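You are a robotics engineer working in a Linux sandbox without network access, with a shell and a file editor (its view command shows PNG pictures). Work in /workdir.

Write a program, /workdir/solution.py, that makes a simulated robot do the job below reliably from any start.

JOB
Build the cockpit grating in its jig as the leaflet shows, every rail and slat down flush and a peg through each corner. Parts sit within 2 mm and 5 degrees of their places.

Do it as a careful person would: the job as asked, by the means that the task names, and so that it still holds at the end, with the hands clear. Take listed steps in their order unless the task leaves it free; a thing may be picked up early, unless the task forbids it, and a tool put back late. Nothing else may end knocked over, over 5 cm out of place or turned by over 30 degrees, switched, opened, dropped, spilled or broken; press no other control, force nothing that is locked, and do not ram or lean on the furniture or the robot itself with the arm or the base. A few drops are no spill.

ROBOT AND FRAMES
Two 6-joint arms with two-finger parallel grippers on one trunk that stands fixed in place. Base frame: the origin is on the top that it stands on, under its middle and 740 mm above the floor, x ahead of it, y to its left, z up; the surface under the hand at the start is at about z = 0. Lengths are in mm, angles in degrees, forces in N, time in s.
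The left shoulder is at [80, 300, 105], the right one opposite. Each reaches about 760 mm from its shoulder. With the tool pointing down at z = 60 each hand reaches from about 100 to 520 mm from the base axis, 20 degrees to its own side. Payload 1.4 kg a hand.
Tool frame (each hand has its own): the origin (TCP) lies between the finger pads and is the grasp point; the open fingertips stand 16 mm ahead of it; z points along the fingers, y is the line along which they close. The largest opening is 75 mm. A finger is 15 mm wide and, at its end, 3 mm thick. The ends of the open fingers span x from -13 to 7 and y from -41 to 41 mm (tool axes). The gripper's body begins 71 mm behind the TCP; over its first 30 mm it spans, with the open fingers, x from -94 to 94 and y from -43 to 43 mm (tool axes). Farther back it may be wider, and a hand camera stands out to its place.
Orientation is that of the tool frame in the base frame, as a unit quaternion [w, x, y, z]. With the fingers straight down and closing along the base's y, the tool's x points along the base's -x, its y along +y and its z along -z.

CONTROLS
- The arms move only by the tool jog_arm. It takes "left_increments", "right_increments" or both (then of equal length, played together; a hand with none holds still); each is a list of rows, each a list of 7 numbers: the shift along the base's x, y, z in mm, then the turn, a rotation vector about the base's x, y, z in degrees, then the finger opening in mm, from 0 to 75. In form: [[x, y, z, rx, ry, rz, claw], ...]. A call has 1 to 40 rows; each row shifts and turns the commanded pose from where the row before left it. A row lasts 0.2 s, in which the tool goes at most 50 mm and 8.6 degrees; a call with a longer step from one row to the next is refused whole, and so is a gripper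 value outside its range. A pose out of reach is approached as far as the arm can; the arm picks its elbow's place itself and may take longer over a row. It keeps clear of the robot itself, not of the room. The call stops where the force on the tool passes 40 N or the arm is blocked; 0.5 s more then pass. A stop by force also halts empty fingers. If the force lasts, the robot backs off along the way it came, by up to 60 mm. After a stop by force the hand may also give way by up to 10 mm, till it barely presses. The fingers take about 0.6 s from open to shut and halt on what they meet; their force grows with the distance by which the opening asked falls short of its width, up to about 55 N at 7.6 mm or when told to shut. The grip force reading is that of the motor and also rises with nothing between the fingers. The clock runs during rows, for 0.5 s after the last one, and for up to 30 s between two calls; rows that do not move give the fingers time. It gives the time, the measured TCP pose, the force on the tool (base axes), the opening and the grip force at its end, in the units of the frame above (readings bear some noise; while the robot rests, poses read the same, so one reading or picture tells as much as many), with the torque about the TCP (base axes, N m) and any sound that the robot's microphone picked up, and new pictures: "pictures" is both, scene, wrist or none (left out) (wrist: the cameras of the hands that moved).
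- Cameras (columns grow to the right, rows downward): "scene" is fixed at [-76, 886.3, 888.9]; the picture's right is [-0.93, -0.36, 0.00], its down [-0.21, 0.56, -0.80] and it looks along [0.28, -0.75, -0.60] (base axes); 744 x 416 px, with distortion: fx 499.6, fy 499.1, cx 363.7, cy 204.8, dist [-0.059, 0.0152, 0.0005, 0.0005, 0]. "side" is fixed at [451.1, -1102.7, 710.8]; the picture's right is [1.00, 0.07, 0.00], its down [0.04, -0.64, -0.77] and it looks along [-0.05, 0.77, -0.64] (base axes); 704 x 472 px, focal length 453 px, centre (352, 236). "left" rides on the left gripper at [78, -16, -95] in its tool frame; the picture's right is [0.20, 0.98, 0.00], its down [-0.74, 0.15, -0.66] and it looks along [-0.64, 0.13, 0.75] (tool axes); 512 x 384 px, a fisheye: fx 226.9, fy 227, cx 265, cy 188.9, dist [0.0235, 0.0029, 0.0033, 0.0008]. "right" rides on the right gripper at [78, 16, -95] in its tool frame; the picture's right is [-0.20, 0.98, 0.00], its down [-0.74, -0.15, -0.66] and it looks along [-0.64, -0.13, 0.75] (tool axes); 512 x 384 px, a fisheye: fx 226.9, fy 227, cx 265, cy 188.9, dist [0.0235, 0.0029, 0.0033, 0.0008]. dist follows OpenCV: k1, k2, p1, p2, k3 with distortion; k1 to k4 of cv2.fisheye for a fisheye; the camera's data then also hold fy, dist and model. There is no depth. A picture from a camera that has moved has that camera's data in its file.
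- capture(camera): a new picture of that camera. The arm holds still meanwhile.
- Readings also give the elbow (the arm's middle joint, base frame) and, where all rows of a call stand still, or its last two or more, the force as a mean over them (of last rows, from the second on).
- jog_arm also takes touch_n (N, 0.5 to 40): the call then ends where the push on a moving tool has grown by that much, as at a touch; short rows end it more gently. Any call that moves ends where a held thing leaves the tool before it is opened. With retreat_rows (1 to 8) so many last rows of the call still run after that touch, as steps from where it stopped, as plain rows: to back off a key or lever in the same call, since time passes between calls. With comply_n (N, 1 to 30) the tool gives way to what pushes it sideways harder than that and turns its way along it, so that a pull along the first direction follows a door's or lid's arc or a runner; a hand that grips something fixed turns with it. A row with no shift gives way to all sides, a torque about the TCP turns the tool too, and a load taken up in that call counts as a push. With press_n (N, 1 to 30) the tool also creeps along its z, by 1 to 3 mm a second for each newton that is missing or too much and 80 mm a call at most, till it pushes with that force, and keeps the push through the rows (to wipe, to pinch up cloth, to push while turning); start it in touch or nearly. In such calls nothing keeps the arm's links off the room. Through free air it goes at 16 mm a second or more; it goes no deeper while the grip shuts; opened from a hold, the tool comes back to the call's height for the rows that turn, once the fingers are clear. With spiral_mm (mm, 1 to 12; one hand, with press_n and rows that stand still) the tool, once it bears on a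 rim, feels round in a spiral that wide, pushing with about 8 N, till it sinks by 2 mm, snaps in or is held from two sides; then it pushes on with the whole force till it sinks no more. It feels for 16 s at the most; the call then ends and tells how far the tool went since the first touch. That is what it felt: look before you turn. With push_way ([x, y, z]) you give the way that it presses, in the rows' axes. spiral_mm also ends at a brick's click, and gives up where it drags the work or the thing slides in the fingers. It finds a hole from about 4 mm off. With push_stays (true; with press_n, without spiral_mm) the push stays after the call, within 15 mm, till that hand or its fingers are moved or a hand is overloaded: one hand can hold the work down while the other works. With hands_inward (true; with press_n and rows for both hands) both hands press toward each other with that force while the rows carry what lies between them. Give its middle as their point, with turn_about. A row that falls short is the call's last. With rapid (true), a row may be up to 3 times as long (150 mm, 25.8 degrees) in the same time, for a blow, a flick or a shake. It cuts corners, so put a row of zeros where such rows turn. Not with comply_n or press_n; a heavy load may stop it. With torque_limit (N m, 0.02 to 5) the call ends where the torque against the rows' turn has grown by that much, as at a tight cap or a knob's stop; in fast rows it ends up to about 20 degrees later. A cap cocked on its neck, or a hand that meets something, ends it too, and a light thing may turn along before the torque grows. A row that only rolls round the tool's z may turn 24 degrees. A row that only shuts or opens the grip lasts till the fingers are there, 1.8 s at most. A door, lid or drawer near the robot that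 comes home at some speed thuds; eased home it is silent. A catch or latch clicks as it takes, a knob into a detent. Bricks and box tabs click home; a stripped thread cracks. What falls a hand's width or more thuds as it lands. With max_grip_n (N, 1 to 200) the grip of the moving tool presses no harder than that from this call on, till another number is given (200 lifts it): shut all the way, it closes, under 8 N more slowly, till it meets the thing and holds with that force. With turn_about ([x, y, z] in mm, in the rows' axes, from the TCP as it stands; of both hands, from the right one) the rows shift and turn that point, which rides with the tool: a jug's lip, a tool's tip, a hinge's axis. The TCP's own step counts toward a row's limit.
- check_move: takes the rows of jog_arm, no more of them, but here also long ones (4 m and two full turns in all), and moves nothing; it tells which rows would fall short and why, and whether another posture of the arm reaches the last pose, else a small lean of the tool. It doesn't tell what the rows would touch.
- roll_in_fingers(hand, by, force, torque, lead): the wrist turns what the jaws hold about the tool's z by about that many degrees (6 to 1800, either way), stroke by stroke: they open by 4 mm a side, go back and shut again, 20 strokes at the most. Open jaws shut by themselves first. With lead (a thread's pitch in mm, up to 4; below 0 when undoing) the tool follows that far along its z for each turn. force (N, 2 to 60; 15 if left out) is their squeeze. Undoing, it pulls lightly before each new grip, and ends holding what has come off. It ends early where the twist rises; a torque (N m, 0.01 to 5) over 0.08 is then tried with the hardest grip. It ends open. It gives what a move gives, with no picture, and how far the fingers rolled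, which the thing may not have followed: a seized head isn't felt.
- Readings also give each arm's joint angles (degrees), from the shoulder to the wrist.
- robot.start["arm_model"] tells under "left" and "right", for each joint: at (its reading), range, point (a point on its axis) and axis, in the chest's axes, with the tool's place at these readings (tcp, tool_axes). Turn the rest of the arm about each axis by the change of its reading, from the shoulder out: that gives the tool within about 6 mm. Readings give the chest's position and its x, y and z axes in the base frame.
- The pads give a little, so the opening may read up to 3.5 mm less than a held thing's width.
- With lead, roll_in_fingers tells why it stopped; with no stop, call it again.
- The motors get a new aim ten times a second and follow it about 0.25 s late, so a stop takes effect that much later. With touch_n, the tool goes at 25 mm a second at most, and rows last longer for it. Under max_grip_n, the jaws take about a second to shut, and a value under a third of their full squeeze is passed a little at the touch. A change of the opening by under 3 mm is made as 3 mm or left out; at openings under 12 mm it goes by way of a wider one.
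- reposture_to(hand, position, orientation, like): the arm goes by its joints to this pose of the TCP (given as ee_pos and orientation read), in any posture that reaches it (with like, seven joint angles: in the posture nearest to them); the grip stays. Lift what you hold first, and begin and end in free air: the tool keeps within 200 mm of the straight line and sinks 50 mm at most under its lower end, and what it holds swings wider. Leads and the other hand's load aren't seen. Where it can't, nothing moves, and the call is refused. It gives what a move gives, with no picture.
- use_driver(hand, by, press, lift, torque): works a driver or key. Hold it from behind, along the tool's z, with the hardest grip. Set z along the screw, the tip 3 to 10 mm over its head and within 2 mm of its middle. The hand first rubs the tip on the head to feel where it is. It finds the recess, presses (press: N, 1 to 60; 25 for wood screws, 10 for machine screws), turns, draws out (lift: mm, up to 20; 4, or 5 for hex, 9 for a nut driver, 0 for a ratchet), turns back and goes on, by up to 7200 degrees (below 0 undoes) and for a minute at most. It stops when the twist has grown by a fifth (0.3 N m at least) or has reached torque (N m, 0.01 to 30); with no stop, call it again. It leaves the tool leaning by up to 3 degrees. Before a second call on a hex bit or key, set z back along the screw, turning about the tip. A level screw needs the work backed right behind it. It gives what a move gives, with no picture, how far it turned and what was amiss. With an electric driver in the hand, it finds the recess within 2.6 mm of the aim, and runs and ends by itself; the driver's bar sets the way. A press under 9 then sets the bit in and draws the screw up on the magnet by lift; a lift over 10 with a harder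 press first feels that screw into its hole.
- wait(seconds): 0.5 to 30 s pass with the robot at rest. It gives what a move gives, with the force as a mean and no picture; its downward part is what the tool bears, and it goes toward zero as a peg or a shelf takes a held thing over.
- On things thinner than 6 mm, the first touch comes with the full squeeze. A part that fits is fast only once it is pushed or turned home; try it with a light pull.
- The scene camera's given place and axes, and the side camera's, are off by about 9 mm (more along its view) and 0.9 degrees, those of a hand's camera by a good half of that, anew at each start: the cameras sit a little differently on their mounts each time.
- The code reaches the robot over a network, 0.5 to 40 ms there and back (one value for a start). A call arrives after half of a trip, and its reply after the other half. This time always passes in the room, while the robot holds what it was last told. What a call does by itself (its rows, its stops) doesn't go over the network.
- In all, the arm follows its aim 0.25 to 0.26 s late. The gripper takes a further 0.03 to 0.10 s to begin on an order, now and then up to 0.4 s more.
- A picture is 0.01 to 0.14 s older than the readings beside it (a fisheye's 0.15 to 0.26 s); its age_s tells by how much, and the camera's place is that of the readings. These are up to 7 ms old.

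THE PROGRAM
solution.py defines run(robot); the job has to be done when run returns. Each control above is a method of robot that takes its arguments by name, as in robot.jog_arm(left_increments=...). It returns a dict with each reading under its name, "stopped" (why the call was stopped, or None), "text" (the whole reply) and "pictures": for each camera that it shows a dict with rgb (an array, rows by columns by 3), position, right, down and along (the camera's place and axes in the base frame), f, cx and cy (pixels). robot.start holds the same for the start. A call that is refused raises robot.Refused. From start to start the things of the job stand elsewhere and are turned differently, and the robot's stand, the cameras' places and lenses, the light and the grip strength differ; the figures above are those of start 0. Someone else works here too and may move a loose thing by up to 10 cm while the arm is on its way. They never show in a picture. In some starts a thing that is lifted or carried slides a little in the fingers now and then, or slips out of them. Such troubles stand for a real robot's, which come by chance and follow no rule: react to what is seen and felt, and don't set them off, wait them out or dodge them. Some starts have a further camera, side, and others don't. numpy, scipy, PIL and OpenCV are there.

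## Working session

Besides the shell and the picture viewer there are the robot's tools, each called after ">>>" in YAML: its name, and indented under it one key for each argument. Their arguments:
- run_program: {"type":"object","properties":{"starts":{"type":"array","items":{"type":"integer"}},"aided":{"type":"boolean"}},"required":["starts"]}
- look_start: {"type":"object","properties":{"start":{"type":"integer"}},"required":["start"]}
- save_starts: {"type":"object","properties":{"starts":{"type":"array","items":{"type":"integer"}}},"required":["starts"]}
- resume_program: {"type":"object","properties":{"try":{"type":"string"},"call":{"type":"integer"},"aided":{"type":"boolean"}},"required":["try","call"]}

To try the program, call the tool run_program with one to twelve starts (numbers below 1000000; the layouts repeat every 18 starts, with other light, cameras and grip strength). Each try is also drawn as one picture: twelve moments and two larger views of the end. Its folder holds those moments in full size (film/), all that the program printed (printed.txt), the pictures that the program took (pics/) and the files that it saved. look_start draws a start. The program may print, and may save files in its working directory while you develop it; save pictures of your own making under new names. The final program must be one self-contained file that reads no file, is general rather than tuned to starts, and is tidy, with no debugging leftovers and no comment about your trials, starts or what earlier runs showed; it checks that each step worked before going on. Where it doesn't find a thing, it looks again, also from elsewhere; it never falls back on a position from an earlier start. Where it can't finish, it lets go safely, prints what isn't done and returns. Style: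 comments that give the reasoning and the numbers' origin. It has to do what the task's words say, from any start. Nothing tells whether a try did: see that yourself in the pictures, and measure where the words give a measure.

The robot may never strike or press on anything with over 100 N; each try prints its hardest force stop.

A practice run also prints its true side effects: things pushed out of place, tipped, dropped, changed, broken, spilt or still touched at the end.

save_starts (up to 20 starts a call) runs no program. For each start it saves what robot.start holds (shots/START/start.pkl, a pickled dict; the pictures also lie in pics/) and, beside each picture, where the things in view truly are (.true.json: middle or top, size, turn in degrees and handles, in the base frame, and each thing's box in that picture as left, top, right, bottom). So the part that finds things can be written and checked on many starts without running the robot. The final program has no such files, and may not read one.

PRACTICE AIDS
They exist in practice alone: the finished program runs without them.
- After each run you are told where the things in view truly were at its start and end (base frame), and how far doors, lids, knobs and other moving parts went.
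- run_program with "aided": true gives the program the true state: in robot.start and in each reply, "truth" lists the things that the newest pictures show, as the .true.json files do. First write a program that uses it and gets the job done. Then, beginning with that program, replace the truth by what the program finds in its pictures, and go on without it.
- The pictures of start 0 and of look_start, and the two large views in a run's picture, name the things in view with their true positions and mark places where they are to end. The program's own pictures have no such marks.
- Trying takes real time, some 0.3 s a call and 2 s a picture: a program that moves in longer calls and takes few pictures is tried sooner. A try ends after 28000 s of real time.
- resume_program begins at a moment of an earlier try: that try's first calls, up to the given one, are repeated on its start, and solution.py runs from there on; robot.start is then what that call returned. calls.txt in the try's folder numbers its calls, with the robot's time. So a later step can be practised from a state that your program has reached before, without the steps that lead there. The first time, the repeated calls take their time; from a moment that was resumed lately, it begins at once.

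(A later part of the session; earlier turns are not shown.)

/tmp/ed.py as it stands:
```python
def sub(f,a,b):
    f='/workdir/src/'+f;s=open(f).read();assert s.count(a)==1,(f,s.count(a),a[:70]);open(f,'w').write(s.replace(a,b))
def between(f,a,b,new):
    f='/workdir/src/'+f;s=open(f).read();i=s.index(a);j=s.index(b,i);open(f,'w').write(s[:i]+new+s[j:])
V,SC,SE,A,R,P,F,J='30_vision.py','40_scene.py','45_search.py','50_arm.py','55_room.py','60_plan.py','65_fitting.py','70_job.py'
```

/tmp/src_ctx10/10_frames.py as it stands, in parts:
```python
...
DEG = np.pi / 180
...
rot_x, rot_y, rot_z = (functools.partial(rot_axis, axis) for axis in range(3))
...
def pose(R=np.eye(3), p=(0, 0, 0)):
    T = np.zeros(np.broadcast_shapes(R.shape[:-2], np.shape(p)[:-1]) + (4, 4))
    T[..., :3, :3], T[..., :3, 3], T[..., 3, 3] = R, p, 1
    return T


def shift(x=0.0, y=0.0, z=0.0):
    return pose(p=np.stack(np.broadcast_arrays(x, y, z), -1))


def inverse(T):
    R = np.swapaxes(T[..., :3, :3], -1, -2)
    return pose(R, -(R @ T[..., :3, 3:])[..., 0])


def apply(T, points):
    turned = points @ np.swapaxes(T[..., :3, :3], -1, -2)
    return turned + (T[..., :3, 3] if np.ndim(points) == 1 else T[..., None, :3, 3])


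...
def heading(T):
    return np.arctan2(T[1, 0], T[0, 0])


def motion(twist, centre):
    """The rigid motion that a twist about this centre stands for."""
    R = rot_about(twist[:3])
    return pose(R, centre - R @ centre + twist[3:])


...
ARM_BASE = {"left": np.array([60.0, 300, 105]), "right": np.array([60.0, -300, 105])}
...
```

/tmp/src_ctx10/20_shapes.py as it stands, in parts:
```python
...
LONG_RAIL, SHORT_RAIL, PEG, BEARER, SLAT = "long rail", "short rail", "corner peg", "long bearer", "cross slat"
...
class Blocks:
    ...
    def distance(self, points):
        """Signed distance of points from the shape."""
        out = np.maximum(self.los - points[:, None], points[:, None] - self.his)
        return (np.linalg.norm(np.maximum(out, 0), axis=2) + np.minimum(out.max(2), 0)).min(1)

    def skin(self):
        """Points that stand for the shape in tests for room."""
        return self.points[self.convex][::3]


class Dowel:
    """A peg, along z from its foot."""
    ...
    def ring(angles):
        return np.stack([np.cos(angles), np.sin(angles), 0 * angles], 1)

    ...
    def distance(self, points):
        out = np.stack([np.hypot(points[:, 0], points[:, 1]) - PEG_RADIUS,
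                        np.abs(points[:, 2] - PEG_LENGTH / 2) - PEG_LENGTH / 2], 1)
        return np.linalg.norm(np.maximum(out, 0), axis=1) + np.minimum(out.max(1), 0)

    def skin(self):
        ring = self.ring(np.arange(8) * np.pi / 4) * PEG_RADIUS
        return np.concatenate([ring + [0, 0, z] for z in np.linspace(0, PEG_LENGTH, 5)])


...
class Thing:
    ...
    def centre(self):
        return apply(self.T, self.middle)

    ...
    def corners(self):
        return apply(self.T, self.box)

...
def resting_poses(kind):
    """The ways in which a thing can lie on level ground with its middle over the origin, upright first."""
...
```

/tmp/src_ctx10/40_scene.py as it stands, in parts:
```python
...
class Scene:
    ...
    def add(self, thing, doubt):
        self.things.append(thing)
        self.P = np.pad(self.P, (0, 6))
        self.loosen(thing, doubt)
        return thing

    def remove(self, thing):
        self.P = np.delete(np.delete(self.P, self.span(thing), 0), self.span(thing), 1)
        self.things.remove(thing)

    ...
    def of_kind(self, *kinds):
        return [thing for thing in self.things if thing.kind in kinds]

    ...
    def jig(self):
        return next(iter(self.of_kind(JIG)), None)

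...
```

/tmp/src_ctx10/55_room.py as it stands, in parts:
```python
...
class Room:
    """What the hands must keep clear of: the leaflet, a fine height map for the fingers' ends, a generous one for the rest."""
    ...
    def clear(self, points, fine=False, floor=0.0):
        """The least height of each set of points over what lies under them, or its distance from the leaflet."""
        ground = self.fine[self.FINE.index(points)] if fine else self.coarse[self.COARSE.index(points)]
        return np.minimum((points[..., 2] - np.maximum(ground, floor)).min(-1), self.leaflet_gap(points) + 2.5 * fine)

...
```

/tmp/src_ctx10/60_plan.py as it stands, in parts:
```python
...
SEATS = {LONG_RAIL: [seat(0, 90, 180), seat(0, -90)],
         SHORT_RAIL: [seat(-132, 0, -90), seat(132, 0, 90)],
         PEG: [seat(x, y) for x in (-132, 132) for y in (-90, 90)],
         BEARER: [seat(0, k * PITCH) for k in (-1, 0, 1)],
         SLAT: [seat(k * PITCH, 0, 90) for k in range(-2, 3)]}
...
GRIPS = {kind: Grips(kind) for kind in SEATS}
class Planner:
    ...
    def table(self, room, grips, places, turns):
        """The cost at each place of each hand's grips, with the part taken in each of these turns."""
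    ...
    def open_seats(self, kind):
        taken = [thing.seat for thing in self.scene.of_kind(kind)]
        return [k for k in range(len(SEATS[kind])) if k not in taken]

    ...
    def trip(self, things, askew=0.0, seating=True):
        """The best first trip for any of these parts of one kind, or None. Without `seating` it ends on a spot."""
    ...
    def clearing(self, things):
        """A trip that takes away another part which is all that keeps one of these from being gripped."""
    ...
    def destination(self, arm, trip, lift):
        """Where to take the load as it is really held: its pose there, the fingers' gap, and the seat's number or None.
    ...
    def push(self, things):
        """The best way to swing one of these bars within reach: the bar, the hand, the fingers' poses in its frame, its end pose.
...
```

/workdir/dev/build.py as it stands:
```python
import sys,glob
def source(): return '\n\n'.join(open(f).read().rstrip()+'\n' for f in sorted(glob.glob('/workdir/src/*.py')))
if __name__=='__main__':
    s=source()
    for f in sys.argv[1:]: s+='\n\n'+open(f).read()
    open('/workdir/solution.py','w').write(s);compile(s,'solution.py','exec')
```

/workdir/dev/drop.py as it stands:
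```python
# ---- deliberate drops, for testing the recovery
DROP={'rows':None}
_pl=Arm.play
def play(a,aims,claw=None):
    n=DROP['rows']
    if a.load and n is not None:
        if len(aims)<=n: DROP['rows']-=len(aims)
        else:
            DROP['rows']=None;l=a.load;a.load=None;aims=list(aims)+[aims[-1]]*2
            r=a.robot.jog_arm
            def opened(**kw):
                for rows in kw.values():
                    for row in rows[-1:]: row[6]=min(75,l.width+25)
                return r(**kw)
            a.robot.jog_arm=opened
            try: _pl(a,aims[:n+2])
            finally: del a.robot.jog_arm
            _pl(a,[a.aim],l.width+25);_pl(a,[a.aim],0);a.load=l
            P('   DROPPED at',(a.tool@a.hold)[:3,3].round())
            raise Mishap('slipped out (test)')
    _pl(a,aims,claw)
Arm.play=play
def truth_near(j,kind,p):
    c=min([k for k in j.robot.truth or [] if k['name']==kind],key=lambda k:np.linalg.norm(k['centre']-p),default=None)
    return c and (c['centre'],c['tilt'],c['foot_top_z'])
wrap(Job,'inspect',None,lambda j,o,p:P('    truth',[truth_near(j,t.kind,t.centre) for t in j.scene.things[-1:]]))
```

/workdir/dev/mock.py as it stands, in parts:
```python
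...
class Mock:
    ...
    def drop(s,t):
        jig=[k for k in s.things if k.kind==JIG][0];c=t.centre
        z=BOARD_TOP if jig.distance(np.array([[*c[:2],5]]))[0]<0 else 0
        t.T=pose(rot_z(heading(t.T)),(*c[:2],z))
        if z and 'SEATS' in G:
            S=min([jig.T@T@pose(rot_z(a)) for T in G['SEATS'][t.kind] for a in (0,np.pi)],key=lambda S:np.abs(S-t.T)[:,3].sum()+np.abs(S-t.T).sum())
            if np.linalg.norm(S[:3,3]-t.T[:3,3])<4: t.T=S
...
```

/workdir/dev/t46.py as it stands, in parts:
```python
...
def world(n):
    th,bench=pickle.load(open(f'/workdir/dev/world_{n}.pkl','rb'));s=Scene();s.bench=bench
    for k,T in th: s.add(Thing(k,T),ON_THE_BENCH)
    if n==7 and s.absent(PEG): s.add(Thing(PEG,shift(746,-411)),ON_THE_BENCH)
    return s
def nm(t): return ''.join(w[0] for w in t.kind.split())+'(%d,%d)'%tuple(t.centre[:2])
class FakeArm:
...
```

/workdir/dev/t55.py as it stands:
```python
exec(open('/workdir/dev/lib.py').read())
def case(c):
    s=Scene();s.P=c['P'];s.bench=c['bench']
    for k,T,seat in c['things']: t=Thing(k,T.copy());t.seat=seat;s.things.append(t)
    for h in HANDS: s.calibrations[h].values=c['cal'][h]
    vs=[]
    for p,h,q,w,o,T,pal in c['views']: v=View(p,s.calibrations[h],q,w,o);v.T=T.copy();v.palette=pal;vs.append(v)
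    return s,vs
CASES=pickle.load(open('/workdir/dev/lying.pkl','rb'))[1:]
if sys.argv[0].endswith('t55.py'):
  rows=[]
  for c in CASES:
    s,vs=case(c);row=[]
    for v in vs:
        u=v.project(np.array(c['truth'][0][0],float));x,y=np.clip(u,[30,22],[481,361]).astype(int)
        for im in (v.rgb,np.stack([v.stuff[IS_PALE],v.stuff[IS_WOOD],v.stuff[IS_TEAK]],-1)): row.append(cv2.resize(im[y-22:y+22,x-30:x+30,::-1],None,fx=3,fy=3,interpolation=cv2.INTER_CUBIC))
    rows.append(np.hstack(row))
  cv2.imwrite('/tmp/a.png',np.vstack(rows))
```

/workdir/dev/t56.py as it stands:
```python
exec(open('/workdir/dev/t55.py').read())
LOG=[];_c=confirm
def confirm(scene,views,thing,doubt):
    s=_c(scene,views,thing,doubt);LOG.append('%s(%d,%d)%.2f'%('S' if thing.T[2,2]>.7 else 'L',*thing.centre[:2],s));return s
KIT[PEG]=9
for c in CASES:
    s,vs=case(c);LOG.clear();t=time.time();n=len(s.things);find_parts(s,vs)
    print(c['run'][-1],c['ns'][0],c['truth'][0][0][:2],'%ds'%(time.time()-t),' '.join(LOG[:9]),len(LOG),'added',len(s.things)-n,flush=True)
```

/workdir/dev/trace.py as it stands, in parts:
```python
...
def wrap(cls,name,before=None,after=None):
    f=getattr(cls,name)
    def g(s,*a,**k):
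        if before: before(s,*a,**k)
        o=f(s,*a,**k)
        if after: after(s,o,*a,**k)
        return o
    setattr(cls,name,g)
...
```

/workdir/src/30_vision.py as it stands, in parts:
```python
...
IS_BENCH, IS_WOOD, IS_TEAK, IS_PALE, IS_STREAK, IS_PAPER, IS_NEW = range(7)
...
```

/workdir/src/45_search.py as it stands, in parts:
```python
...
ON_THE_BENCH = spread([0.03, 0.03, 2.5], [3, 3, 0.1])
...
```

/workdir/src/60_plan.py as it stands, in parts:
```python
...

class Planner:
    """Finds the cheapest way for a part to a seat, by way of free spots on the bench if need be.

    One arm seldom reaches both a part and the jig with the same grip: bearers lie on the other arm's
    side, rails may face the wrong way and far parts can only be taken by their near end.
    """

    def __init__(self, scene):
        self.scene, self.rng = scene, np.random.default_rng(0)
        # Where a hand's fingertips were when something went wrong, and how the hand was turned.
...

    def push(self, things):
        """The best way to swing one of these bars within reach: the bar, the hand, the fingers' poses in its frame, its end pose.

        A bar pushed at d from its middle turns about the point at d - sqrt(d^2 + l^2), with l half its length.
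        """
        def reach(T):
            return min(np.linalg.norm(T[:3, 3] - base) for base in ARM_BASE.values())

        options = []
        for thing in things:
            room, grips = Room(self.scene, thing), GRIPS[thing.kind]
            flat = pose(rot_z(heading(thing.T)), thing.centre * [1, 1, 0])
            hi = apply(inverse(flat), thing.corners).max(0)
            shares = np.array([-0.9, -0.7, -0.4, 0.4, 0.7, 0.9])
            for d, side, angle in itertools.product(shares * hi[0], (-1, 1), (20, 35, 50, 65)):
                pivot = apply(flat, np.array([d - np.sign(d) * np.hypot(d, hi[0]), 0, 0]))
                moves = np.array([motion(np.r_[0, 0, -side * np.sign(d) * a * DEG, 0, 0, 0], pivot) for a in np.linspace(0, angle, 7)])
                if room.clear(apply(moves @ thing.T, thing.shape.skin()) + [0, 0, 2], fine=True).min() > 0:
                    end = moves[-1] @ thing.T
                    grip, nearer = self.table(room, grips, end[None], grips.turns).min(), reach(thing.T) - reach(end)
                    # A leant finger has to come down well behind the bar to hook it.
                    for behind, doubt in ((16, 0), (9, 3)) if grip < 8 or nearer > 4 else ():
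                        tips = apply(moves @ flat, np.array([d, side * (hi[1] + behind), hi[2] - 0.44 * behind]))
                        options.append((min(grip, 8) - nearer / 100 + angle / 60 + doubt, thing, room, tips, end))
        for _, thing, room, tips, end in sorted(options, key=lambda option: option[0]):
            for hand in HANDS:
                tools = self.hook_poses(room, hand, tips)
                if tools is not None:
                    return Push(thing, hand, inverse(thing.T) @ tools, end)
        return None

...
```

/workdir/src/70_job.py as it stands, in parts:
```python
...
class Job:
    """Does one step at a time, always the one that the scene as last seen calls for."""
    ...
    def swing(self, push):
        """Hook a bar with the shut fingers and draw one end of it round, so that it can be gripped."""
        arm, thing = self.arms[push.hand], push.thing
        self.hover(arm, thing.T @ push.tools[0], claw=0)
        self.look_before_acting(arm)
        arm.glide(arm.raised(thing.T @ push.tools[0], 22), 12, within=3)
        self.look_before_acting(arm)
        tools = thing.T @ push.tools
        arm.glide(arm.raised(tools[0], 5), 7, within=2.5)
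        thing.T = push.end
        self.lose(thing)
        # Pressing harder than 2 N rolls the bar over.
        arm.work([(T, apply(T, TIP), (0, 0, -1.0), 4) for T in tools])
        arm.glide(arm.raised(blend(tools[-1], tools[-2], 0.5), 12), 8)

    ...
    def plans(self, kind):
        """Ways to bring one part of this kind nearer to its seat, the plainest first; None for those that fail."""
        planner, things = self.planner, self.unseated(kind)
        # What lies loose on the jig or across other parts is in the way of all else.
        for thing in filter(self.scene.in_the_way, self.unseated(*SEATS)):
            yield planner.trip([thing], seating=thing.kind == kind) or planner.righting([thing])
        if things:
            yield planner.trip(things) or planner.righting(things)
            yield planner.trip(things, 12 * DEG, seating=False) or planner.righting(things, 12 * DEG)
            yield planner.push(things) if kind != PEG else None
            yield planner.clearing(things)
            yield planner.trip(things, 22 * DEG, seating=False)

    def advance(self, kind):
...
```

```bash
cd /workdir && cat > /tmp/e.py <<'E'
exec(open('/tmp/ed.py').read())
between(P,'    def push(self, things):','        for _, thing, room, tips, end in sorted(options','''    def push(self, things):
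        """The best way to draw one of these parts within reach: the part, the hand, the fingers' poses in its frame, its end pose."""
        def reach(T):
            return min(np.linalg.norm(T[:3, 3] - base) for base in ARM_BASE.values())

        options = []
        for thing in things:
            room, grips = Room(self.scene, thing), GRIPS[thing.kind]
            for moves, hooks in (rakes if thing.kind == PEG else swings)(thing):
                if room.clear(apply(moves[1:] @ thing.T, thing.shape.skin()) + [0, 0, 2], fine=True).min() > 0:
                    end = moves[-1] @ thing.T
                    grip, nearer = self.table(room, grips, end[None], grips.turns).min(), reach(thing.T) - reach(end)
                    if grip < 8 or nearer > 4:
                        options += [(min(grip, 8) - nearer / 100 + cost, thing, room, tips, end) for tips, cost in hooks]
''')
sub(P,'''class Planner:
''','''def swings(bar):
    """Ways to swing a bar round with a fingertip: its motions, and for each the tip's possible ways with their costs.

    A bar pushed at d from its middle turns about the point at d - sqrt(d^2 + l^2), with l half its length.
    """
    flat = pose(rot_z(heading(bar.T)), bar.centre * [1, 1, 0])
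    hi = apply(inverse(flat), bar.corners).max(0)
    for d, side, angle in itertools.product(np.array([-0.9, -0.7, -0.4, 0.4, 0.7, 0.9]) * hi[0], (-1, 1), (20, 35, 50, 65)):
        pivot = apply(flat, np.array([d - np.sign(d) * np.hypot(d, hi[0]), 0, 0]))
        moves = np.array([motion(np.r_[0, 0, -side * np.sign(d) * a * DEG, 0, 0, 0], pivot) for a in np.linspace(0, angle, 7)])
        # A leant finger has to come down well behind the bar to hook it.
        yield moves, [(apply(moves @ flat, np.array([d, side * (hi[1] + behind), hi[2] - 0.44 * behind])), angle / 60 + doubt)
                      for behind, doubt in ((16, 0), (9, 3))]


def rakes(peg):
    """As `swings`, for pushing a peg straight along. One that lies rolls best across its axis."""
    for way, length in itertools.product(Dowel.ring(np.arange(18) * np.pi / 9), (30, 60, 90)):
        back = peg.corners.min(0)[2] + 4, ((peg.centre - peg.corners) @ way).max()
        start = np.r_[peg.centre[:2], back[0]] - back[1] * way
        yield (pose(p=np.outer(np.linspace(0, length, 7), way)),
               [(start + np.outer(np.linspace(-18, length, 7), way), length / 80 + abs(peg.T[:3, 2] @ way))])


class Planner:
''')
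sub(P,'''        back = peg.corners.min(0)[2] + 4, ((peg.centre - peg.corners) @ way).max()
        start = np.r_[peg.centre[:2], back[0]] - back[1] * way
''','''        start = np.r_[peg.centre[:2], peg.corners[:, 2].min() + 4] - ((peg.corners - peg.centre) @ way).max() * way
''')
sub(J,'''            yield planner.push(things) if kind != PEG else None
            yield planner.clearing(things)
            yield planner.trip(things, 22 * DEG, seating=False)
''','''            # A standing peg would be knocked over by a push, so that is the very last resort.
            yield planner.push([thing for thing in things if kind != PEG or abs(thing.T[2, 2]) < 0.7])
            yield planner.clearing(things)
            yield planner.trip(things, 22 * DEG, seating=False) or planner.push(things)
''')
sub(J,'"""Hook a bar with the shut fingers and draw one end of it round, so that it can be gripped."""','"""Hook a part with the shut fingers and draw it to where it can be gripped."""')
E
python /tmp/e.py
cat > dev/t58.py <<'E'
"""full plans for dropped pegs in the state in which pegs are fitted"""
exec(open('/workdir/dev/t53.py').read())
def framed(n):
    s=world(n)
    for k in (LONG_RAIL,SHORT_RAIL):
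        for i,t in enumerate(s.of_kind(k)): t.T=s.jig.T@SEATS[k][i];t.seat=i
    return s
rng=np.random.default_rng(1)
for n in map(int,sys.argv[1:]):
  for i in range(4):
    s=framed(n);t=s.of_kind(PEG)[i];c=t.centre
    for k,o in enumerate(s.of_kind(PEG)):
        if o is not t and rng.random()<2: o.T=s.jig.T@SEATS[PEG][k];o.seat=k
    s.remove(t);c=c+(s.jig.centre-c)*rng.random()**3
    for _ in range(200):
        xy=c[:2]+rng.normal(size=2)*20;on=(np.abs(apply(inverse(s.jig.T),np.r_[xy,0])[:2])<[162,120]).all()
        T=pose(rot_z(rng.uniform(0,6.3)),np.r_[xy,on*12.8])@resting_poses(PEG)[1];hit=None
        for d in range(int(rng.uniform(10,100))):
            U=shift(*T[:3,1]*d)@T;sk=apply(U,t.shape.skin());g=[(o.distance(sk).min(),o.kind) for o in s.things]
            if min(g)[0]<.3: hit=min(g)[1];break
        if d>1: break
    t.T=U;s.add(t,ON_THE_BENCH);j=Job.__new__(Job);j.scene=s;j.planner=p=Planner(s);out='%d %s r%d %s %s:'%(n,nm(t),np.linalg.norm(t.centre[:2]-[60,-300]),'board'*int(on),hit or '')
    for step in range(7):
        plan=next(filter(None,j.plans(PEG)),None)
        if plan is None: out+=' STUCK';break
        if isinstance(plan,Push): out+=' push';plan.thing.T=plan.end;continue
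        x=plan.thing;s.remove(x);a=FakeArm(s,plan.hand,plan);cc=p.destination(a,plan,2 if plan.seats else 8)
        if not cc: out+=' NODEST';s.add(x,ON_THE_BENCH);p.failures.append((plan.hand,x.T@plan.turn@plan.grip));continue
        out+=' w%d'%plan.width if x is t else ' clear';x.T=cc.place.copy();s.add(x,ON_THE_BENCH)
        if abs(t.T[2,2])>.9: out+=' OK';break
    print(out,flush=True)
E
(python dev/t58.py 0 1 2 3 4 5 6 7 > /tmp/a1.txt 2>&1 &); python dev/t58.py 8 9 10 12 13 14 15 16 17; sleep 15; cat /tmp/a1.txt
```

```text
8 cp(320,-212) r274 board : w11 w11 OK
8 cp(106,-548) r253  : w11 OK
8 cp(559,-697) r638  : push w34 w11 OK
8 cp(394,-496) r387  cross slat: w11 w11 OK
9 cp(295,-533) r331  : w11 OK
9 cp(314,-509) r329  : w11 OK
9 cp(442,-456) r413  cross slat: w34 w11 OK
9 cp(479,-445) r443  : w11 w11 OK
10 cp(632,-256) r573  : w34 w11 OK
10 cp(383,23) r457  : w11 w11 OK
10 cp(420,-351) r364  : w11 OK
10 cp(505,-238) r450  : w11 w11 OK
12 cp(449,-367) r395  cross slat: clear w11 OK
12 cp(201,-423) r187  : clear w11 w11 OK
12 cp(381,-309) r322 board long rail: clear w34 w11 OK
12 cp(683,-584) r685  : clear STUCK
13 cp(395,-249) r339 board : w11 w11 OK
13 cp(402,-386) r353  : w11 OK
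13 cp(390,-220) r340 board : w11 w11 OK
13 cp(588,-376) r533  : w34 w11 OK
14 cp(282,-610) r382  : w11 w11 OK
14 cp(459,-379) r406  : w34 w11 OK
14 cp(594,-418) r547  leaflet: STUCK
14 cp(476,-344) r418  cross slat: w34 w11 OK
15 cp(537,-563) r545  : w11 OK
15 cp(487,-256) r429  cross slat: w34 w11 OK
15 cp(503,-99) r486 board short rail: w34 w11 OK
15 cp(485,-145) r452 board jig: w34 w11 OK
16 cp(422,-335) r364  : w11 OK
16 cp(547,-447) r509  cross slat: clear w34 w11 OK
16 cp(378,-625) r455  peg rack: w11 w11 OK
16 cp(464,-323) r405  jig: w34 w11 OK
17 cp(559,-436) r517  : w34 w11 OK
17 cp(460,-185) r416 board : w11 OK
17 cp(323,-393) r279  : w11 w11 OK
17 cp(323,-651) r439  : w11 OK
0 cp(444,-223) r392 board : w11 w11 OK
0 cp(192,-333) r136  : w34 w11 OK
0 cp(551,-679) r620  : w11 OK
0 cp(223,-685) r418  : w11 OK
1 cp(457,-432) r419  cross slat: w34 w11 OK
1 cp(498,-348) r441  : w11 w11 OK
1 cp(455,-255) r397 board long rail: w34 w11 OK
1 cp(451,-340) r393  cross slat: w11 w11 OK
2 cp(491,-478) r466  : w34 w11 OK
2 cp(361,-362) r308  cross slat: w34 w11 OK
2 cp(379,-518) r386  peg rack: w34 w11 OK
2 cp(519,-423) r475  : w11 w11 OK
3 cp(134,-490) r204  : w11 OK
3 cp(191,-410) r172  : w11 w11 OK
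3 cp(403,-571) r438  peg rack: w34 w11 OK
3 cp(500,-450) r465  : w11 w11 OK
4 cp(601,-427) r556  : STUCK
4 cp(379,-188) r338 board : w11 w11 OK
4 cp(590,-679) r652  : w34 w11 OK
4 cp(260,-465) r260  : w11 OK
5 cp(639,-469) r604  : push w11 w11 OK
5 cp(133,-335) r81  : STUCK
5 cp(317,-620) r411  : w11 OK
5 cp(457,-360) r402  cross slat: w34 w11 OK
6 cp(429,-416) r387  jig: w34 w11 OK
6 cp(103,-582) r286  : w11 OK
6 cp(332,-474) r323  : w11 OK
6 cp(429,-352) r372 board long rail: w34 w11 OK
7 cp(706,-414) r656  : w11 OK
7 cp(627,-605) r644  : w34 w11 OK
7 cp(77,-409) r110  : STUCK
7 cp(311,-225) r262 board : w11 OK
```

```bash
cd /workdir
cat > dev/z_full.py <<'E'
exec(open('/workdir/dev/drop.py').read())
TMAX=1500
_rng=np.random.default_rng(int(time.time()*1000)%2**31+os.getpid());_left={'n':0}
def dropping(j,o,trip):
    if _rng.random()<((0.6 if abs(trip.turn[2,2])>.5 and abs((j.origin@inverse(trip.grip))[2,2])>.9 else 0) if trip.thing.kind==PEG else 0.12) and _left['n']<5:
        _left['n']+=1;DROP['rows']=int(_rng.integers(0,9))
wrap(Job,'fetch',None,dropping)
wrap(Job,'work_in',lambda j,*a:DROP.update(rows=None))
wrap(Job,'let_go',lambda j,*a:DROP.update(rows=None))
STOP=lambda j:j.scene.jig and not j.planner.open_seats(PEG)
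E
python dev/build.py dev/trace.py && (timeout 500 python dev/mock.py 4 > /tmp/a1.txt 2>&1 &) ; sleep 1; cat dev/mock.py | grep -n "mockrun" | head -3; sleep 200; tail -3 /tmp/a1.txt
```

```text
102:    os.makedirs('/workdir/dev/mockrun',exist_ok=True);os.chdir('/workdir/dev/mockrun');os.system('rm -f *')
The grating is built.
mock done: calls 452 pics 147 sim s 724 real 114
```

```bash
cd /workdir && python dev/build.py dev/trace.py dev/z_full.py && cat dev/s.py
```

```text
"""one line per start: a letter code per event, plus the notable lines"""
import sys,glob,re
for d in sorted(glob.glob('/workdir/runs/%s_start%s'%(sys.argv[1],sys.argv[2] if len(sys.argv)>2 else '*'))):
    out=[]
    for l in open(d+'/out.txt'):
        n=(re.search(r'#(\d+)',l) or [0,''])[1]
        if 'FETCH' in l: m=re.search(r'FETCH (\S+) (\w).*askew (\S+)',l);out.append(' %s:%s%s%s'%(n,m[1],m[2],'~' if abs(float(m[3]))>5 else ''))
        elif 'WORK' in l: out.append('W')
        elif 'ran 6' in l: out.append('p')
        elif 'SETDOWN' in l: out.append('D')
        elif 'ACCEPT' in l: out.append('+')
        elif 'REJECT' in l: out.append('[%s rej %s]'%(n,l.split()[3]))
        elif 'PRESS' in l: out.append('P')
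        elif 'CHECK' in l: out.append(' %s:CHECK'%n)
        elif 'PUTBACK' in l: out.append('B')
        elif 'SLIDE' in l: out.append('~')
        elif 'SWING' in l: out.append(' %s:SWING'%n)
        elif 'LOST' in l: out.append('[%s lost %s]'%(n,l.split()[-1]))
        elif 'INSPECT' in l: out.append('I')
        elif 'SURVEYED' in l: out.append(' S%s%s'%(n,re.search(r'absent (\{.*?\})',l)[1].replace('{}','')))
        elif 'MISHAP' in l: out.append('[%s !%s]'%(n,l.split('Mishap: ')[-1].strip()[-28:]))
        elif '!!' in l: out.append('[!!%s]'%l.strip()[3:70])
        elif 'END cpu' in l: out.append(' '+l.strip()[:120])
        elif 'Error' in l: out.append(l)
    s=''.join(out);s=re.sub(r'(\[\d+ ![^\]]*\])\1+',r'\1*',s)
    print(d.split('/')[-1],s[:1800],'\n')
```

>>> run_program:
  starts: [36,37,39,41,44,46,48,50]
  aided: true

```text
start 36: the program ran to its end; ended at 834 s after 439 calls; force stops 0; side effects: none; picture: runs/034_start36/film.png
truly, at the start (base frame, mm): long rail middle [365.0, -28.0, 10.0], turned -177.0 degrees; long rail middle [399.0, 43.0, 10.0], turned -4.0 degrees; short rail middle [165.0, -489.0, 10.0], turned -41.0 degrees; short rail middle [312.0, -486.0, 10.0], turned -94.0 degrees; corner peg middle [218.0, -277.0, 17.0], turned -162.0 degrees; corner peg middle [394.0, -623.0, 17.0], turned 140.0 degrees; corner peg middle [243.0, -615.0, 17.0], turned 78.0 degrees; corner peg middle [552.0, -656.0, 17.0], turned -15.0 degrees; long bearer middle [495.0, 136.0, 10.0], turned 7.0 degrees; long bearer middle [483.0, 202.0, 10.0], turned 3.0 degrees; long bearer middle [319.0, 312.0, 10.0], turned -177.0 degrees; cross slat middle [753.0, -488.0, 10.0], turned 78.0 degrees; cross slat middle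 [440.0, -700.0, 10.0], turned 20.0 degrees; cross slat middle [450.0, -422.0, 10.0], turned -81.0 degrees; cross slat middle [529.0, -407.0, 10.0], turned 91.0 degrees; cross slat middle [386.0, -466.0, 10.0], turned 81.0 degrees
truly, at the end (base frame, mm): long rail middle [394.0, -100.0, 22.0], turned 180.0 degrees; long rail middle [394.0, -280.0, 22.0], turned 0.0 degrees; short rail middle [263.0, -189.0, 22.0], turned -90.0 degrees; short rail middle [526.0, -191.0, 22.0], turned 90.0 degrees; corner peg middle [263.0, -280.0, 29.0], turned -158.0 degrees; corner peg middle [526.0, -100.0, 29.0], turned 37.0 degrees; corner peg middle [263.0, -99.0, 29.0], turned 30.0 degrees; corner peg middle [526.0, -281.0, 29.0], turned -28.0 degrees; long bearer middle [495.0, 136.0, 10.0], turned 7.0 degrees; long bearer middle [483.0, 202.0, 10.0], turned 3.0 degrees; long bearer middle [319.0, 312.0, 10.0], turned -177.0 degrees; cross slat middle [753.0, -488.0, 10.0], turned 78.0 degrees; cross slat middle [440.0, -700.0, 10.0], turned 20.0 degrees; cross slat middle [450.0, -422.0, 10.0], turned -81.0 degrees; cross slat middle [529.0, -407.0, 10.0], turned 91.0 degrees; cross slat middle [386.0, -466.0, 10.0], turned 81.0 degrees
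stopped by tracer

start 37: the program ran to its end; ended at 1468 s after 691 calls; force stops 0; side effects: none; picture: runs/034_start37/film.png
truly, at the start (base frame, mm): long rail middle [342.0, -27.0, 10.0], turned 180.0 degrees; long rail middle [321.0, 54.0, 10.0], turned 171.0 degrees; short rail middle [160.0, -504.0, 10.0], turned 162.0 degrees; short rail middle [204.0, -332.0, 10.0], turned 83.0 degrees; corner peg middle [550.0, -457.0, 17.0], turned -19.0 degrees; corner peg middle [514.0, -336.0, 17.0], turned 97.0 degrees; corner peg middle [440.0, -316.0, 17.0], turned 110.0 degrees; corner peg middle [568.0, -692.0, 17.0], turned -111.0 degrees; long bearer middle [479.0, 313.0, 10.0], turned -171.0 degrees; long bearer middle [337.0, 155.0, 10.0], turned 4.0 degrees; long bearer middle [361.0, 216.0, 10.0], turned 1.0 degrees; cross slat middle [363.0, -396.0, 11.0], turned -100.0 degrees; cross slat middle [442.0, -441.0, 10.0], turned -101.0 degrees; cross slat middle [250.0, -641.0, 10.0], turned -158.0 degrees; cross slat middle [504.0, -454.0, 10.0], turned -90.0 degrees; cross slat middle [611.0, -495.0, 10.0], turned 86.0 degrees
truly, at the end (base frame, mm): long rail middle [394.0, -280.0, 22.0], turned 0.0 degrees; long rail middle [395.0, -100.0, 22.0], turned -180.0 degrees; short rail middle [263.0, -190.0, 22.0], turned -90.0 degrees; short rail middle [527.0, -191.0, 22.0], turned 90.0 degrees; corner peg middle [263.0, -100.0, 29.0], turned 16.0 degrees; corner peg middle [527.0, -281.0, 29.0], turned 116.0 degrees; corner peg middle [332.0, -294.0, 49.0], turned 117.0 degrees; long bearer middle [479.0, 313.0, 10.0], turned -171.0 degrees; long bearer middle [337.0, 155.0, 10.0], turned 4.0 degrees; long bearer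 middle [361.0, 216.0, 10.0], turned 1.0 degrees; cross slat middle [364.0, -397.0, 10.0], turned -100.0 degrees; cross slat middle [442.0, -441.0, 10.0], turned -101.0 degrees; cross slat middle [250.0, -641.0, 10.0], turned -158.0 degrees; cross slat middle [504.0, -454.0, 10.0], turned -90.0 degrees; cross slat middle [611.0, -495.0, 10.0], turned 86.0 degrees; rim segment middle [200.0, 837.0, 10.0], turned -90.0 degrees
Not done: 1 x corner peg to fit, 3 x long bearer to fit, 5 x cross slat to fit

start 39: the program ran to its end; ended at 1284 s after 606 calls; force stops 0; side effects: none; picture: runs/034_start39/film.png
truly, at the start (base frame, mm): long rail middle [330.0, -24.0, 10.0], turned 175.0 degrees; long rail middle [385.0, 45.0, 10.0], turned 2.0 degrees; short rail middle [196.0, -323.0, 10.0], turned -92.0 degrees; short rail middle [302.0, -489.0, 10.0], turned 88.0 degrees; corner peg middle [414.0, -548.0, 17.0], turned 173.0 degrees; corner peg middle [107.0, -414.0, 17.0], turned -3.0 degrees; corner peg middle [590.0, -540.0, 17.0], turned -178.0 degrees; corner peg middle [240.0, -532.0, 17.0], turned 162.0 degrees; long bearer middle [369.0, 111.0, 10.0], turned 2.0 degrees; long bearer middle [471.0, 155.0, 10.0], turned -1.0 degrees; long bearer middle [337.0, 244.0, 10.0], turned 11.0 degrees; cross slat middle [368.0, -438.0, 10.0], turned -98.0 degrees; cross slat middle [418.0, -425.0, 10.0], turned -87.0 degrees; cross slat middle [467.0, -433.0, 10.0], turned -92.0 degrees; cross slat middle [692.0, -439.0, 10.0], turned -6.0 degrees; cross slat middle [708.0, -593.0, 10.0], turned -60.0 degrees
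truly, at the end (base frame, mm): long rail middle [394.0, -99.0, 22.0], turned -180.0 degrees; long rail middle [395.0, -280.0, 22.0], turned 0.0 degrees; short rail middle [527.0, -190.0, 22.0], turned 90.0 degrees; short rail middle [263.0, -190.0, 22.0], turned -90.0 degrees; corner peg middle [290.0, -94.0, 38.0], turned 72.0 degrees; corner peg middle [263.0, -280.0, 29.0], turned 67.0 degrees; corner peg middle [527.0, -280.0, 29.0], turned -172.0 degrees; corner peg middle [263.0, -100.0, 29.0], turned 121.0 degrees; long bearer middle [369.0, 111.0, 10.0], turned 2.0 degrees; long bearer middle [471.0, 155.0, 10.0], turned -1.0 degrees; long bearer middle [337.0, 244.0, 10.0], turned 11.0 degrees; cross slat middle [368.0, -438.0, 10.0], turned -98.0 degrees; cross slat middle [418.0, -425.0, 10.0], turned -87.0 degrees; cross slat middle [467.0, -433.0, 10.0], turned -92.0 degrees; cross slat middle [692.0, -439.0, 10.0], turned -6.0 degrees; cross slat middle [708.0, -593.0, 10.0], turned -60.0 degrees
Not done: 1 x corner peg to fit, 3 x long bearer to fit, 5 x cross slat to fit

start 41: the program ran to its end; ended at 818 s after 398 calls; force stops 0; side effects: none; picture: runs/034_start41/film.png
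truly, at the start (base frame, mm): long rail middle [303.0, -33.0, 10.0], turned 173.0 degrees; long rail middle [374.0, 42.0, 10.0], turned -3.0 degrees; short rail middle [182.0, -509.0, 10.0], turned 144.0 degrees; short rail middle [309.0, -452.0, 10.0], turned 90.0 degrees; corner peg middle [156.0, -367.0, 17.0], turned -108.0 degrees; corner peg middle [341.0, -592.0, 17.0], turned -94.0 degrees; corner peg middle [576.0, -549.0, 17.0], turned 51.0 degrees; corner peg middle [597.0, -515.0, 17.0], turned -4.0 degrees; long bearer middle [336.0, 114.0, 10.0], turned 0.0 degrees; long bearer middle [436.0, 298.0, 10.0], turned -174.0 degrees; long bearer middle [379.0, 212.0, 10.0], turned 166.0 degrees; cross slat middle [377.0, -455.0, 10.0], turned -90.0 degrees; cross slat middle [417.0, -422.0, 10.0], turned -88.0 degrees; cross slat middle [535.0, -425.0, 10.0], turned -95.0 degrees; cross slat middle [707.0, -576.0, 10.0], turned 110.0 degrees; cross slat middle [467.0, -447.0, 10.0], turned 88.0 degrees
truly, at the end (base frame, mm): long rail middle [395.0, -100.0, 22.0], turned -180.0 degrees; long rail middle [396.0, -280.0, 22.0], turned 0.0 degrees; short rail middle [527.0, -191.0, 22.0], turned 90.0 degrees; short rail middle [263.0, -190.0, 22.0], turned -90.0 degrees; corner peg middle [101.0, -281.0, 6.0], turned 0.0 degrees; corner peg middle [264.0, -280.0, 29.0], turned -173.0 degrees; corner peg middle [263.0, -100.0, 29.0], turned 90.0 degrees; corner peg middle [527.0, -281.0, 29.0], turned 29.0 degrees; long bearer middle [336.0, 114.0, 10.0], turned 0.0 degrees; long bearer middle [436.0, 298.0, 10.0], turned -174.0 degrees; long bearer middle [379.0, 212.0, 10.0], turned 166.0 degrees; cross slat middle [377.0, -455.0, 10.0], turned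 -90.0 degrees; cross slat middle [417.0, -422.0, 10.0], turned -88.0 degrees; cross slat middle [535.0, -425.0, 10.0], turned -95.0 degrees; cross slat middle [707.0, -576.0, 10.0], turned 110.0 degrees; cross slat middle [467.0, -447.0, 10.0], turned 88.0 degrees
Not done: 1 x corner peg to fit, 3 x long bearer to fit, 5 x cross slat to fit

start 44: the program ran to its end; ended at 812 s after 433 calls; force stops 0; side effects: none; picture: runs/034_start44/film.png
truly, at the start (base frame, mm): long rail middle [219.0, -50.0, 10.0], turned -178.0 degrees; long rail middle [279.0, 11.0, 10.0], turned 2.0 degrees; short rail middle [0.0, -477.0, 10.0], turned 112.0 degrees; short rail middle [186.0, -425.0, 10.0], turned 80.0 degrees; corner peg middle [427.0, -539.0, 17.0], turned 114.0 degrees; corner peg middle [582.0, -606.0, 17.0], turned -115.0 degrees; corner peg middle [154.0, -593.0, 17.0], turned 99.0 degrees; corner peg middle [142.0, -560.0, 17.0], turned 177.0 degrees; long bearer middle [322.0, 64.0, 10.0], turned 2.0 degrees; long bearer middle [238.0, 113.0, 10.0], turned 2.0 degrees; long bearer middle [278.0, 295.0, 10.0], turned -167.0 degrees; cross slat middle [249.0, -411.0, 10.0], turned -92.0 degrees; cross slat middle [311.0, -465.0, 10.0], turned -79.0 degrees; cross slat middle [403.0, -702.0, 10.0], turned 34.0 degrees; cross slat middle [370.0, -429.0, 10.0], turned 95.0 degrees; cross slat middle [517.0, -523.0, 10.0], turned -87.0 degrees
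truly, at the end (base frame, mm): long rail middle [295.0, -100.0, 22.0], turned -180.0 degrees; long rail middle [295.0, -280.0, 22.0], turned 0.0 degrees; short rail middle [427.0, -189.0, 22.0], turned 90.0 degrees; short rail middle [163.0, -190.0, 22.0], turned -90.0 degrees; corner peg middle [163.0, -100.0, 29.0], turned 135.0 degrees; corner peg middle [163.0, -280.0, 29.0], turned 0.0 degrees; corner peg middle [427.0, -99.0, 29.0], turned -156.0 degrees; corner peg middle [427.0, -280.0, 29.0], turned -112.0 degrees; long bearer middle [322.0, 64.0, 10.0], turned 2.0 degrees; long bearer middle [238.0, 113.0, 10.0], turned 2.0 degrees; long bearer middle [278.0, 295.0, 10.0], turned -167.0 degrees; cross slat middle [249.0, -411.0, 10.0], turned -92.0 degrees; cross slat middle [311.0, -465.0, 10.0], turned -79.0 degrees; cross slat middle [403.0, -702.0, 10.0], turned 34.0 degrees; cross slat middle [370.0, -429.0, 10.0], turned 95.0 degrees; cross slat middle [517.0, -523.0, 10.0], turned -87.0 degrees
stopped by tracer

start 46: the program crashed; ended at 1161 s after 569 calls; force stops 0; side effects: none; picture: runs/034_start46/film.png
truly, at the start (base frame, mm): long rail middle [417.0, 353.0, 10.0], turned -178.0 degrees; long rail middle [266.0, 441.0, 10.0], turned 172.0 degrees; short rail middle [146.0, 59.0, 10.0], turned -97.0 degrees; short rail middle [250.0, -11.0, 10.0], turned 110.0 degrees; corner peg middle [559.0, -316.0, 17.0], turned -140.0 degrees; corner peg middle [580.0, -249.0, 17.0], turned 72.0 degrees; corner peg middle [409.0, -52.0, 17.0], turned -93.0 degrees; corner peg middle [403.0, -268.0, 17.0], turned 69.0 degrees; long bearer middle [389.0, 514.0, 10.0], turned 2.0 degrees; long bearer middle [400.0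, 571.0, 10.0], turned 6.0 degrees; long bearer middle [483.0, 714.0, 10.0], turned -47.0 degrees; cross slat middle [354.0, -39.0, 10.0], turned -75.0 degrees; cross slat middle [688.0, -106.0, 10.0], turned 126.0 degrees; cross slat middle [462.0, -24.0, 10.0], turned -96.0 degrees; cross slat middle [528.0, -39.0, 10.0], turned -91.0 degrees; cross slat middle [565.0, -45.0, 10.0], turned -90.0 degrees
truly, at the end (base frame, mm): long rail middle [396.0, 119.0, 22.0], turned 0.0 degrees; long rail middle [396.0, 300.0, 22.0], turned 180.0 degrees; short rail middle [527.0, 210.0, 22.0], turned 90.0 degrees; short rail middle [308.0, 343.0, 31.0], turned -31.0 degrees; corner peg middle [264.0, 119.0, 29.0], turned -75.0 degrees; corner peg middle [233.0, 391.0, 17.0], turned -67.0 degrees; corner peg middle [527.0, 300.0, 29.0], turned -54.0 degrees; corner peg middle [179.0, 345.0, 6.0], turned 59.0 degrees; long bearer middle [389.0, 514.0, 10.0], turned 2.0 degrees; long bearer middle [400.0, 571.0, 10.0], turned 6.0 degrees; long bearer middle [483.0, 714.0, 10.0], turned -47.0 degrees; cross slat middle [354.0, -39.0, 10.0], turned -75.0 degrees; cross slat middle [688.0, -106.0, 10.0], turned 126.0 degrees; cross slat middle [462.0, -24.0, 10.0], turned -96.0 degrees; cross slat middle [528.0, -39.0, 10.0], turned -91.0 degrees; cross slat middle [565.0, -45.0, 10.0], turned -90.0 degrees
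Traceback (most recent call last):
  File "solution.py", line 2692, in run
    try: MAIN(j)
         ~~~~^^^
  File "solution.py", line 2696, in <lambda>
    MAIN=lambda j:j.run()
                  ~~~~~^^
  File "solution.py", line 2569, in run
    if not self.attempt(self.step):
           ~~~~~~~~~~~~^^^^^^^^^^^
  File "solution.py", line 2561, in attempt
    return action(*arguments)
  File "solution.py", line 2622, in g
    if before: before(s,*a,**k)
               ~~~~~~^^^^^^^^^^
  File "solution.py", line 2679, in stepping
    pickle.dump(freeze(j),open('state_%d.pkl'%j.robot.n,'wb'))
    ~~~~~~~~~~~^^^^^^^^^^^^^^^^^^^^^^^^^^^^^^^^^^^^^^^^^^^^^^^
_pickle.PicklingError: Can't pickle <class '<run_path>.Thing'>: import of module '<run_path>' failed

start 48: the program ran to its end; ended at 902 s after 459 calls; force stops 0; side effects: none; picture: runs/034_start48/film.png
truly, at the start (base frame, mm): long rail middle [357.0, -25.0, 10.0], turned 173.0 degrees; long rail middle [395.0, 44.0, 10.0], turned 0.0 degrees; short rail middle [139.0, -524.0, 10.0], turned -160.0 degrees; short rail middle [313.0, -459.0, 10.0], turned 90.0 degrees; corner peg middle [374.0, -328.0, 17.0], turned -37.0 degrees; corner peg middle [238.0, -384.0, 17.0], turned 79.0 degrees; corner peg middle [667.0, -527.0, 17.0], turned 132.0 degrees; corner peg middle [417.0, -383.0, 17.0], turned 118.0 degrees; long bearer middle [413.0, 115.0, 10.0], turned -4.0 degrees; long bearer middle [270.0, 315.0, 10.0], turned -25.0 degrees; long bearer middle [357.0, 204.0, 10.0], turned 0.0 degrees; cross slat middle [368.0, -441.0, 10.0], turned -94.0 degrees; cross slat middle [467.0, -388.0, 11.0], turned 81.0 degrees; cross slat middle [538.0, -693.0, 10.0], turned -180.0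 degrees; cross slat middle [515.0, -445.0, 10.0], turned -90.0 degrees; cross slat middle [587.0, -465.0, 10.0], turned -78.0 degrees
truly, at the end (base frame, mm): long rail middle [394.0, -100.0, 22.0], turned -180.0 degrees; long rail middle [394.0, -281.0, 22.0], turned 0.0 degrees; short rail middle [263.0, -191.0, 22.0], turned -90.0 degrees; short rail middle [526.0, -190.0, 22.0], turned 90.0 degrees; corner peg middle [262.0, -281.0, 29.0], turned -25.0 degrees; corner peg middle [526.0, -100.0, 29.0], turned 63.0 degrees; corner peg middle [526.0, -280.0, 29.0], turned -158.0 degrees; corner peg middle [263.0, -100.0, 29.0], turned -133.0 degrees; long bearer middle [413.0, 115.0, 10.0], turned -4.0 degrees; long bearer middle [270.0, 315.0, 10.0], turned -25.0 degrees; long bearer middle [357.0, 204.0, 10.0], turned 0.0 degrees; cross slat middle [368.0, -441.0, 10.0], turned -94.0 degrees; cross slat middle [218.0, -714.0, 10.0], turned 23.0 degrees; cross slat middle [538.0, -693.0, 10.0], turned -180.0 degrees; cross slat middle [515.0, -445.0, 10.0], turned -90.0 degrees; cross slat middle [587.0, -465.0, 10.0], turned -78.0 degrees
stopped by tracer

start 50: the program ran to its end; ended at 992 s after 512 calls; force stops 0; side effects: none; picture: runs/034_start50/film.png
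truly, at the start (base frame, mm): long rail middle [392.0, -20.0, 10.0], turned -174.0 degrees; long rail middle [402.0, 56.0, 10.0], turned 180.0 degrees; short rail middle [244.0, -429.0, 10.0], turned -92.0 degrees; short rail middle [324.0, -426.0, 10.0], turned 85.0 degrees; corner peg middle [611.0, -582.0, 17.0], turned -22.0 degrees; corner peg middle [235.0, -575.0, 17.0], turned 88.0 degrees; corner peg middle [569.0, -419.0, 17.0], turned 104.0 degrees; corner peg middle [443.0, -530.0, 17.0], turned 32.0 degrees; long bearer middle [374.0, 134.0, 10.0], turned 4.0 degrees; long bearer middle [395.0, 338.0, 10.0], turned 169.0 degrees; long bearer middle [429.0, 220.0, 10.0], turned -1.0 degrees; cross slat middle [150.0, -370.0, 10.0], turned 79.0 degrees; cross slat middle [395.0, -455.0, 10.0], turned -96.0 degrees; cross slat middle [384.0, -699.0, 10.0], turned -5.0 degrees; cross slat middle [504.0, -401.0, 10.0], turned 90.0 degrees; cross slat middle [685.0, -505.0, 10.0], turned -169.0 degrees
truly, at the end (base frame, mm): long rail middle [395.0, -280.0, 22.0], turned 0.0 degrees; long rail middle [394.0, -100.0, 22.0], turned -180.0 degrees; short rail middle [263.0, -191.0, 22.0], turned -90.0 degrees; short rail middle [527.0, -189.0, 22.0], turned 90.0 degrees; corner peg middle [263.0, -101.0, 29.0], turned -132.0 degrees; corner peg middle [264.0, -280.0, 29.0], turned 67.0 degrees; corner peg middle [527.0, -100.0, 29.0], turned 120.0 degrees; corner peg middle [527.0, -280.0, 29.0], turned 59.0 degrees; long bearer middle [374.0, 134.0, 10.0], turned 4.0 degrees; long bearer middle [395.0, 338.0, 10.0], turned 169.0 degrees; long bearer middle [429.0, 220.0, 10.0], turned -1.0 degrees; cross slat middle [150.0, -370.0, 10.0], turned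 79.0 degrees; cross slat middle [395.0, -455.0, 10.0], turned -96.0 degrees; cross slat middle [384.0, -699.0, 10.0], turned -5.0 degrees; cross slat middle [504.0, -401.0, 10.0], turned 90.0 degrees; cross slat middle [685.0, -505.0, 10.0], turned -169.0 degrees
stopped by tracer
```

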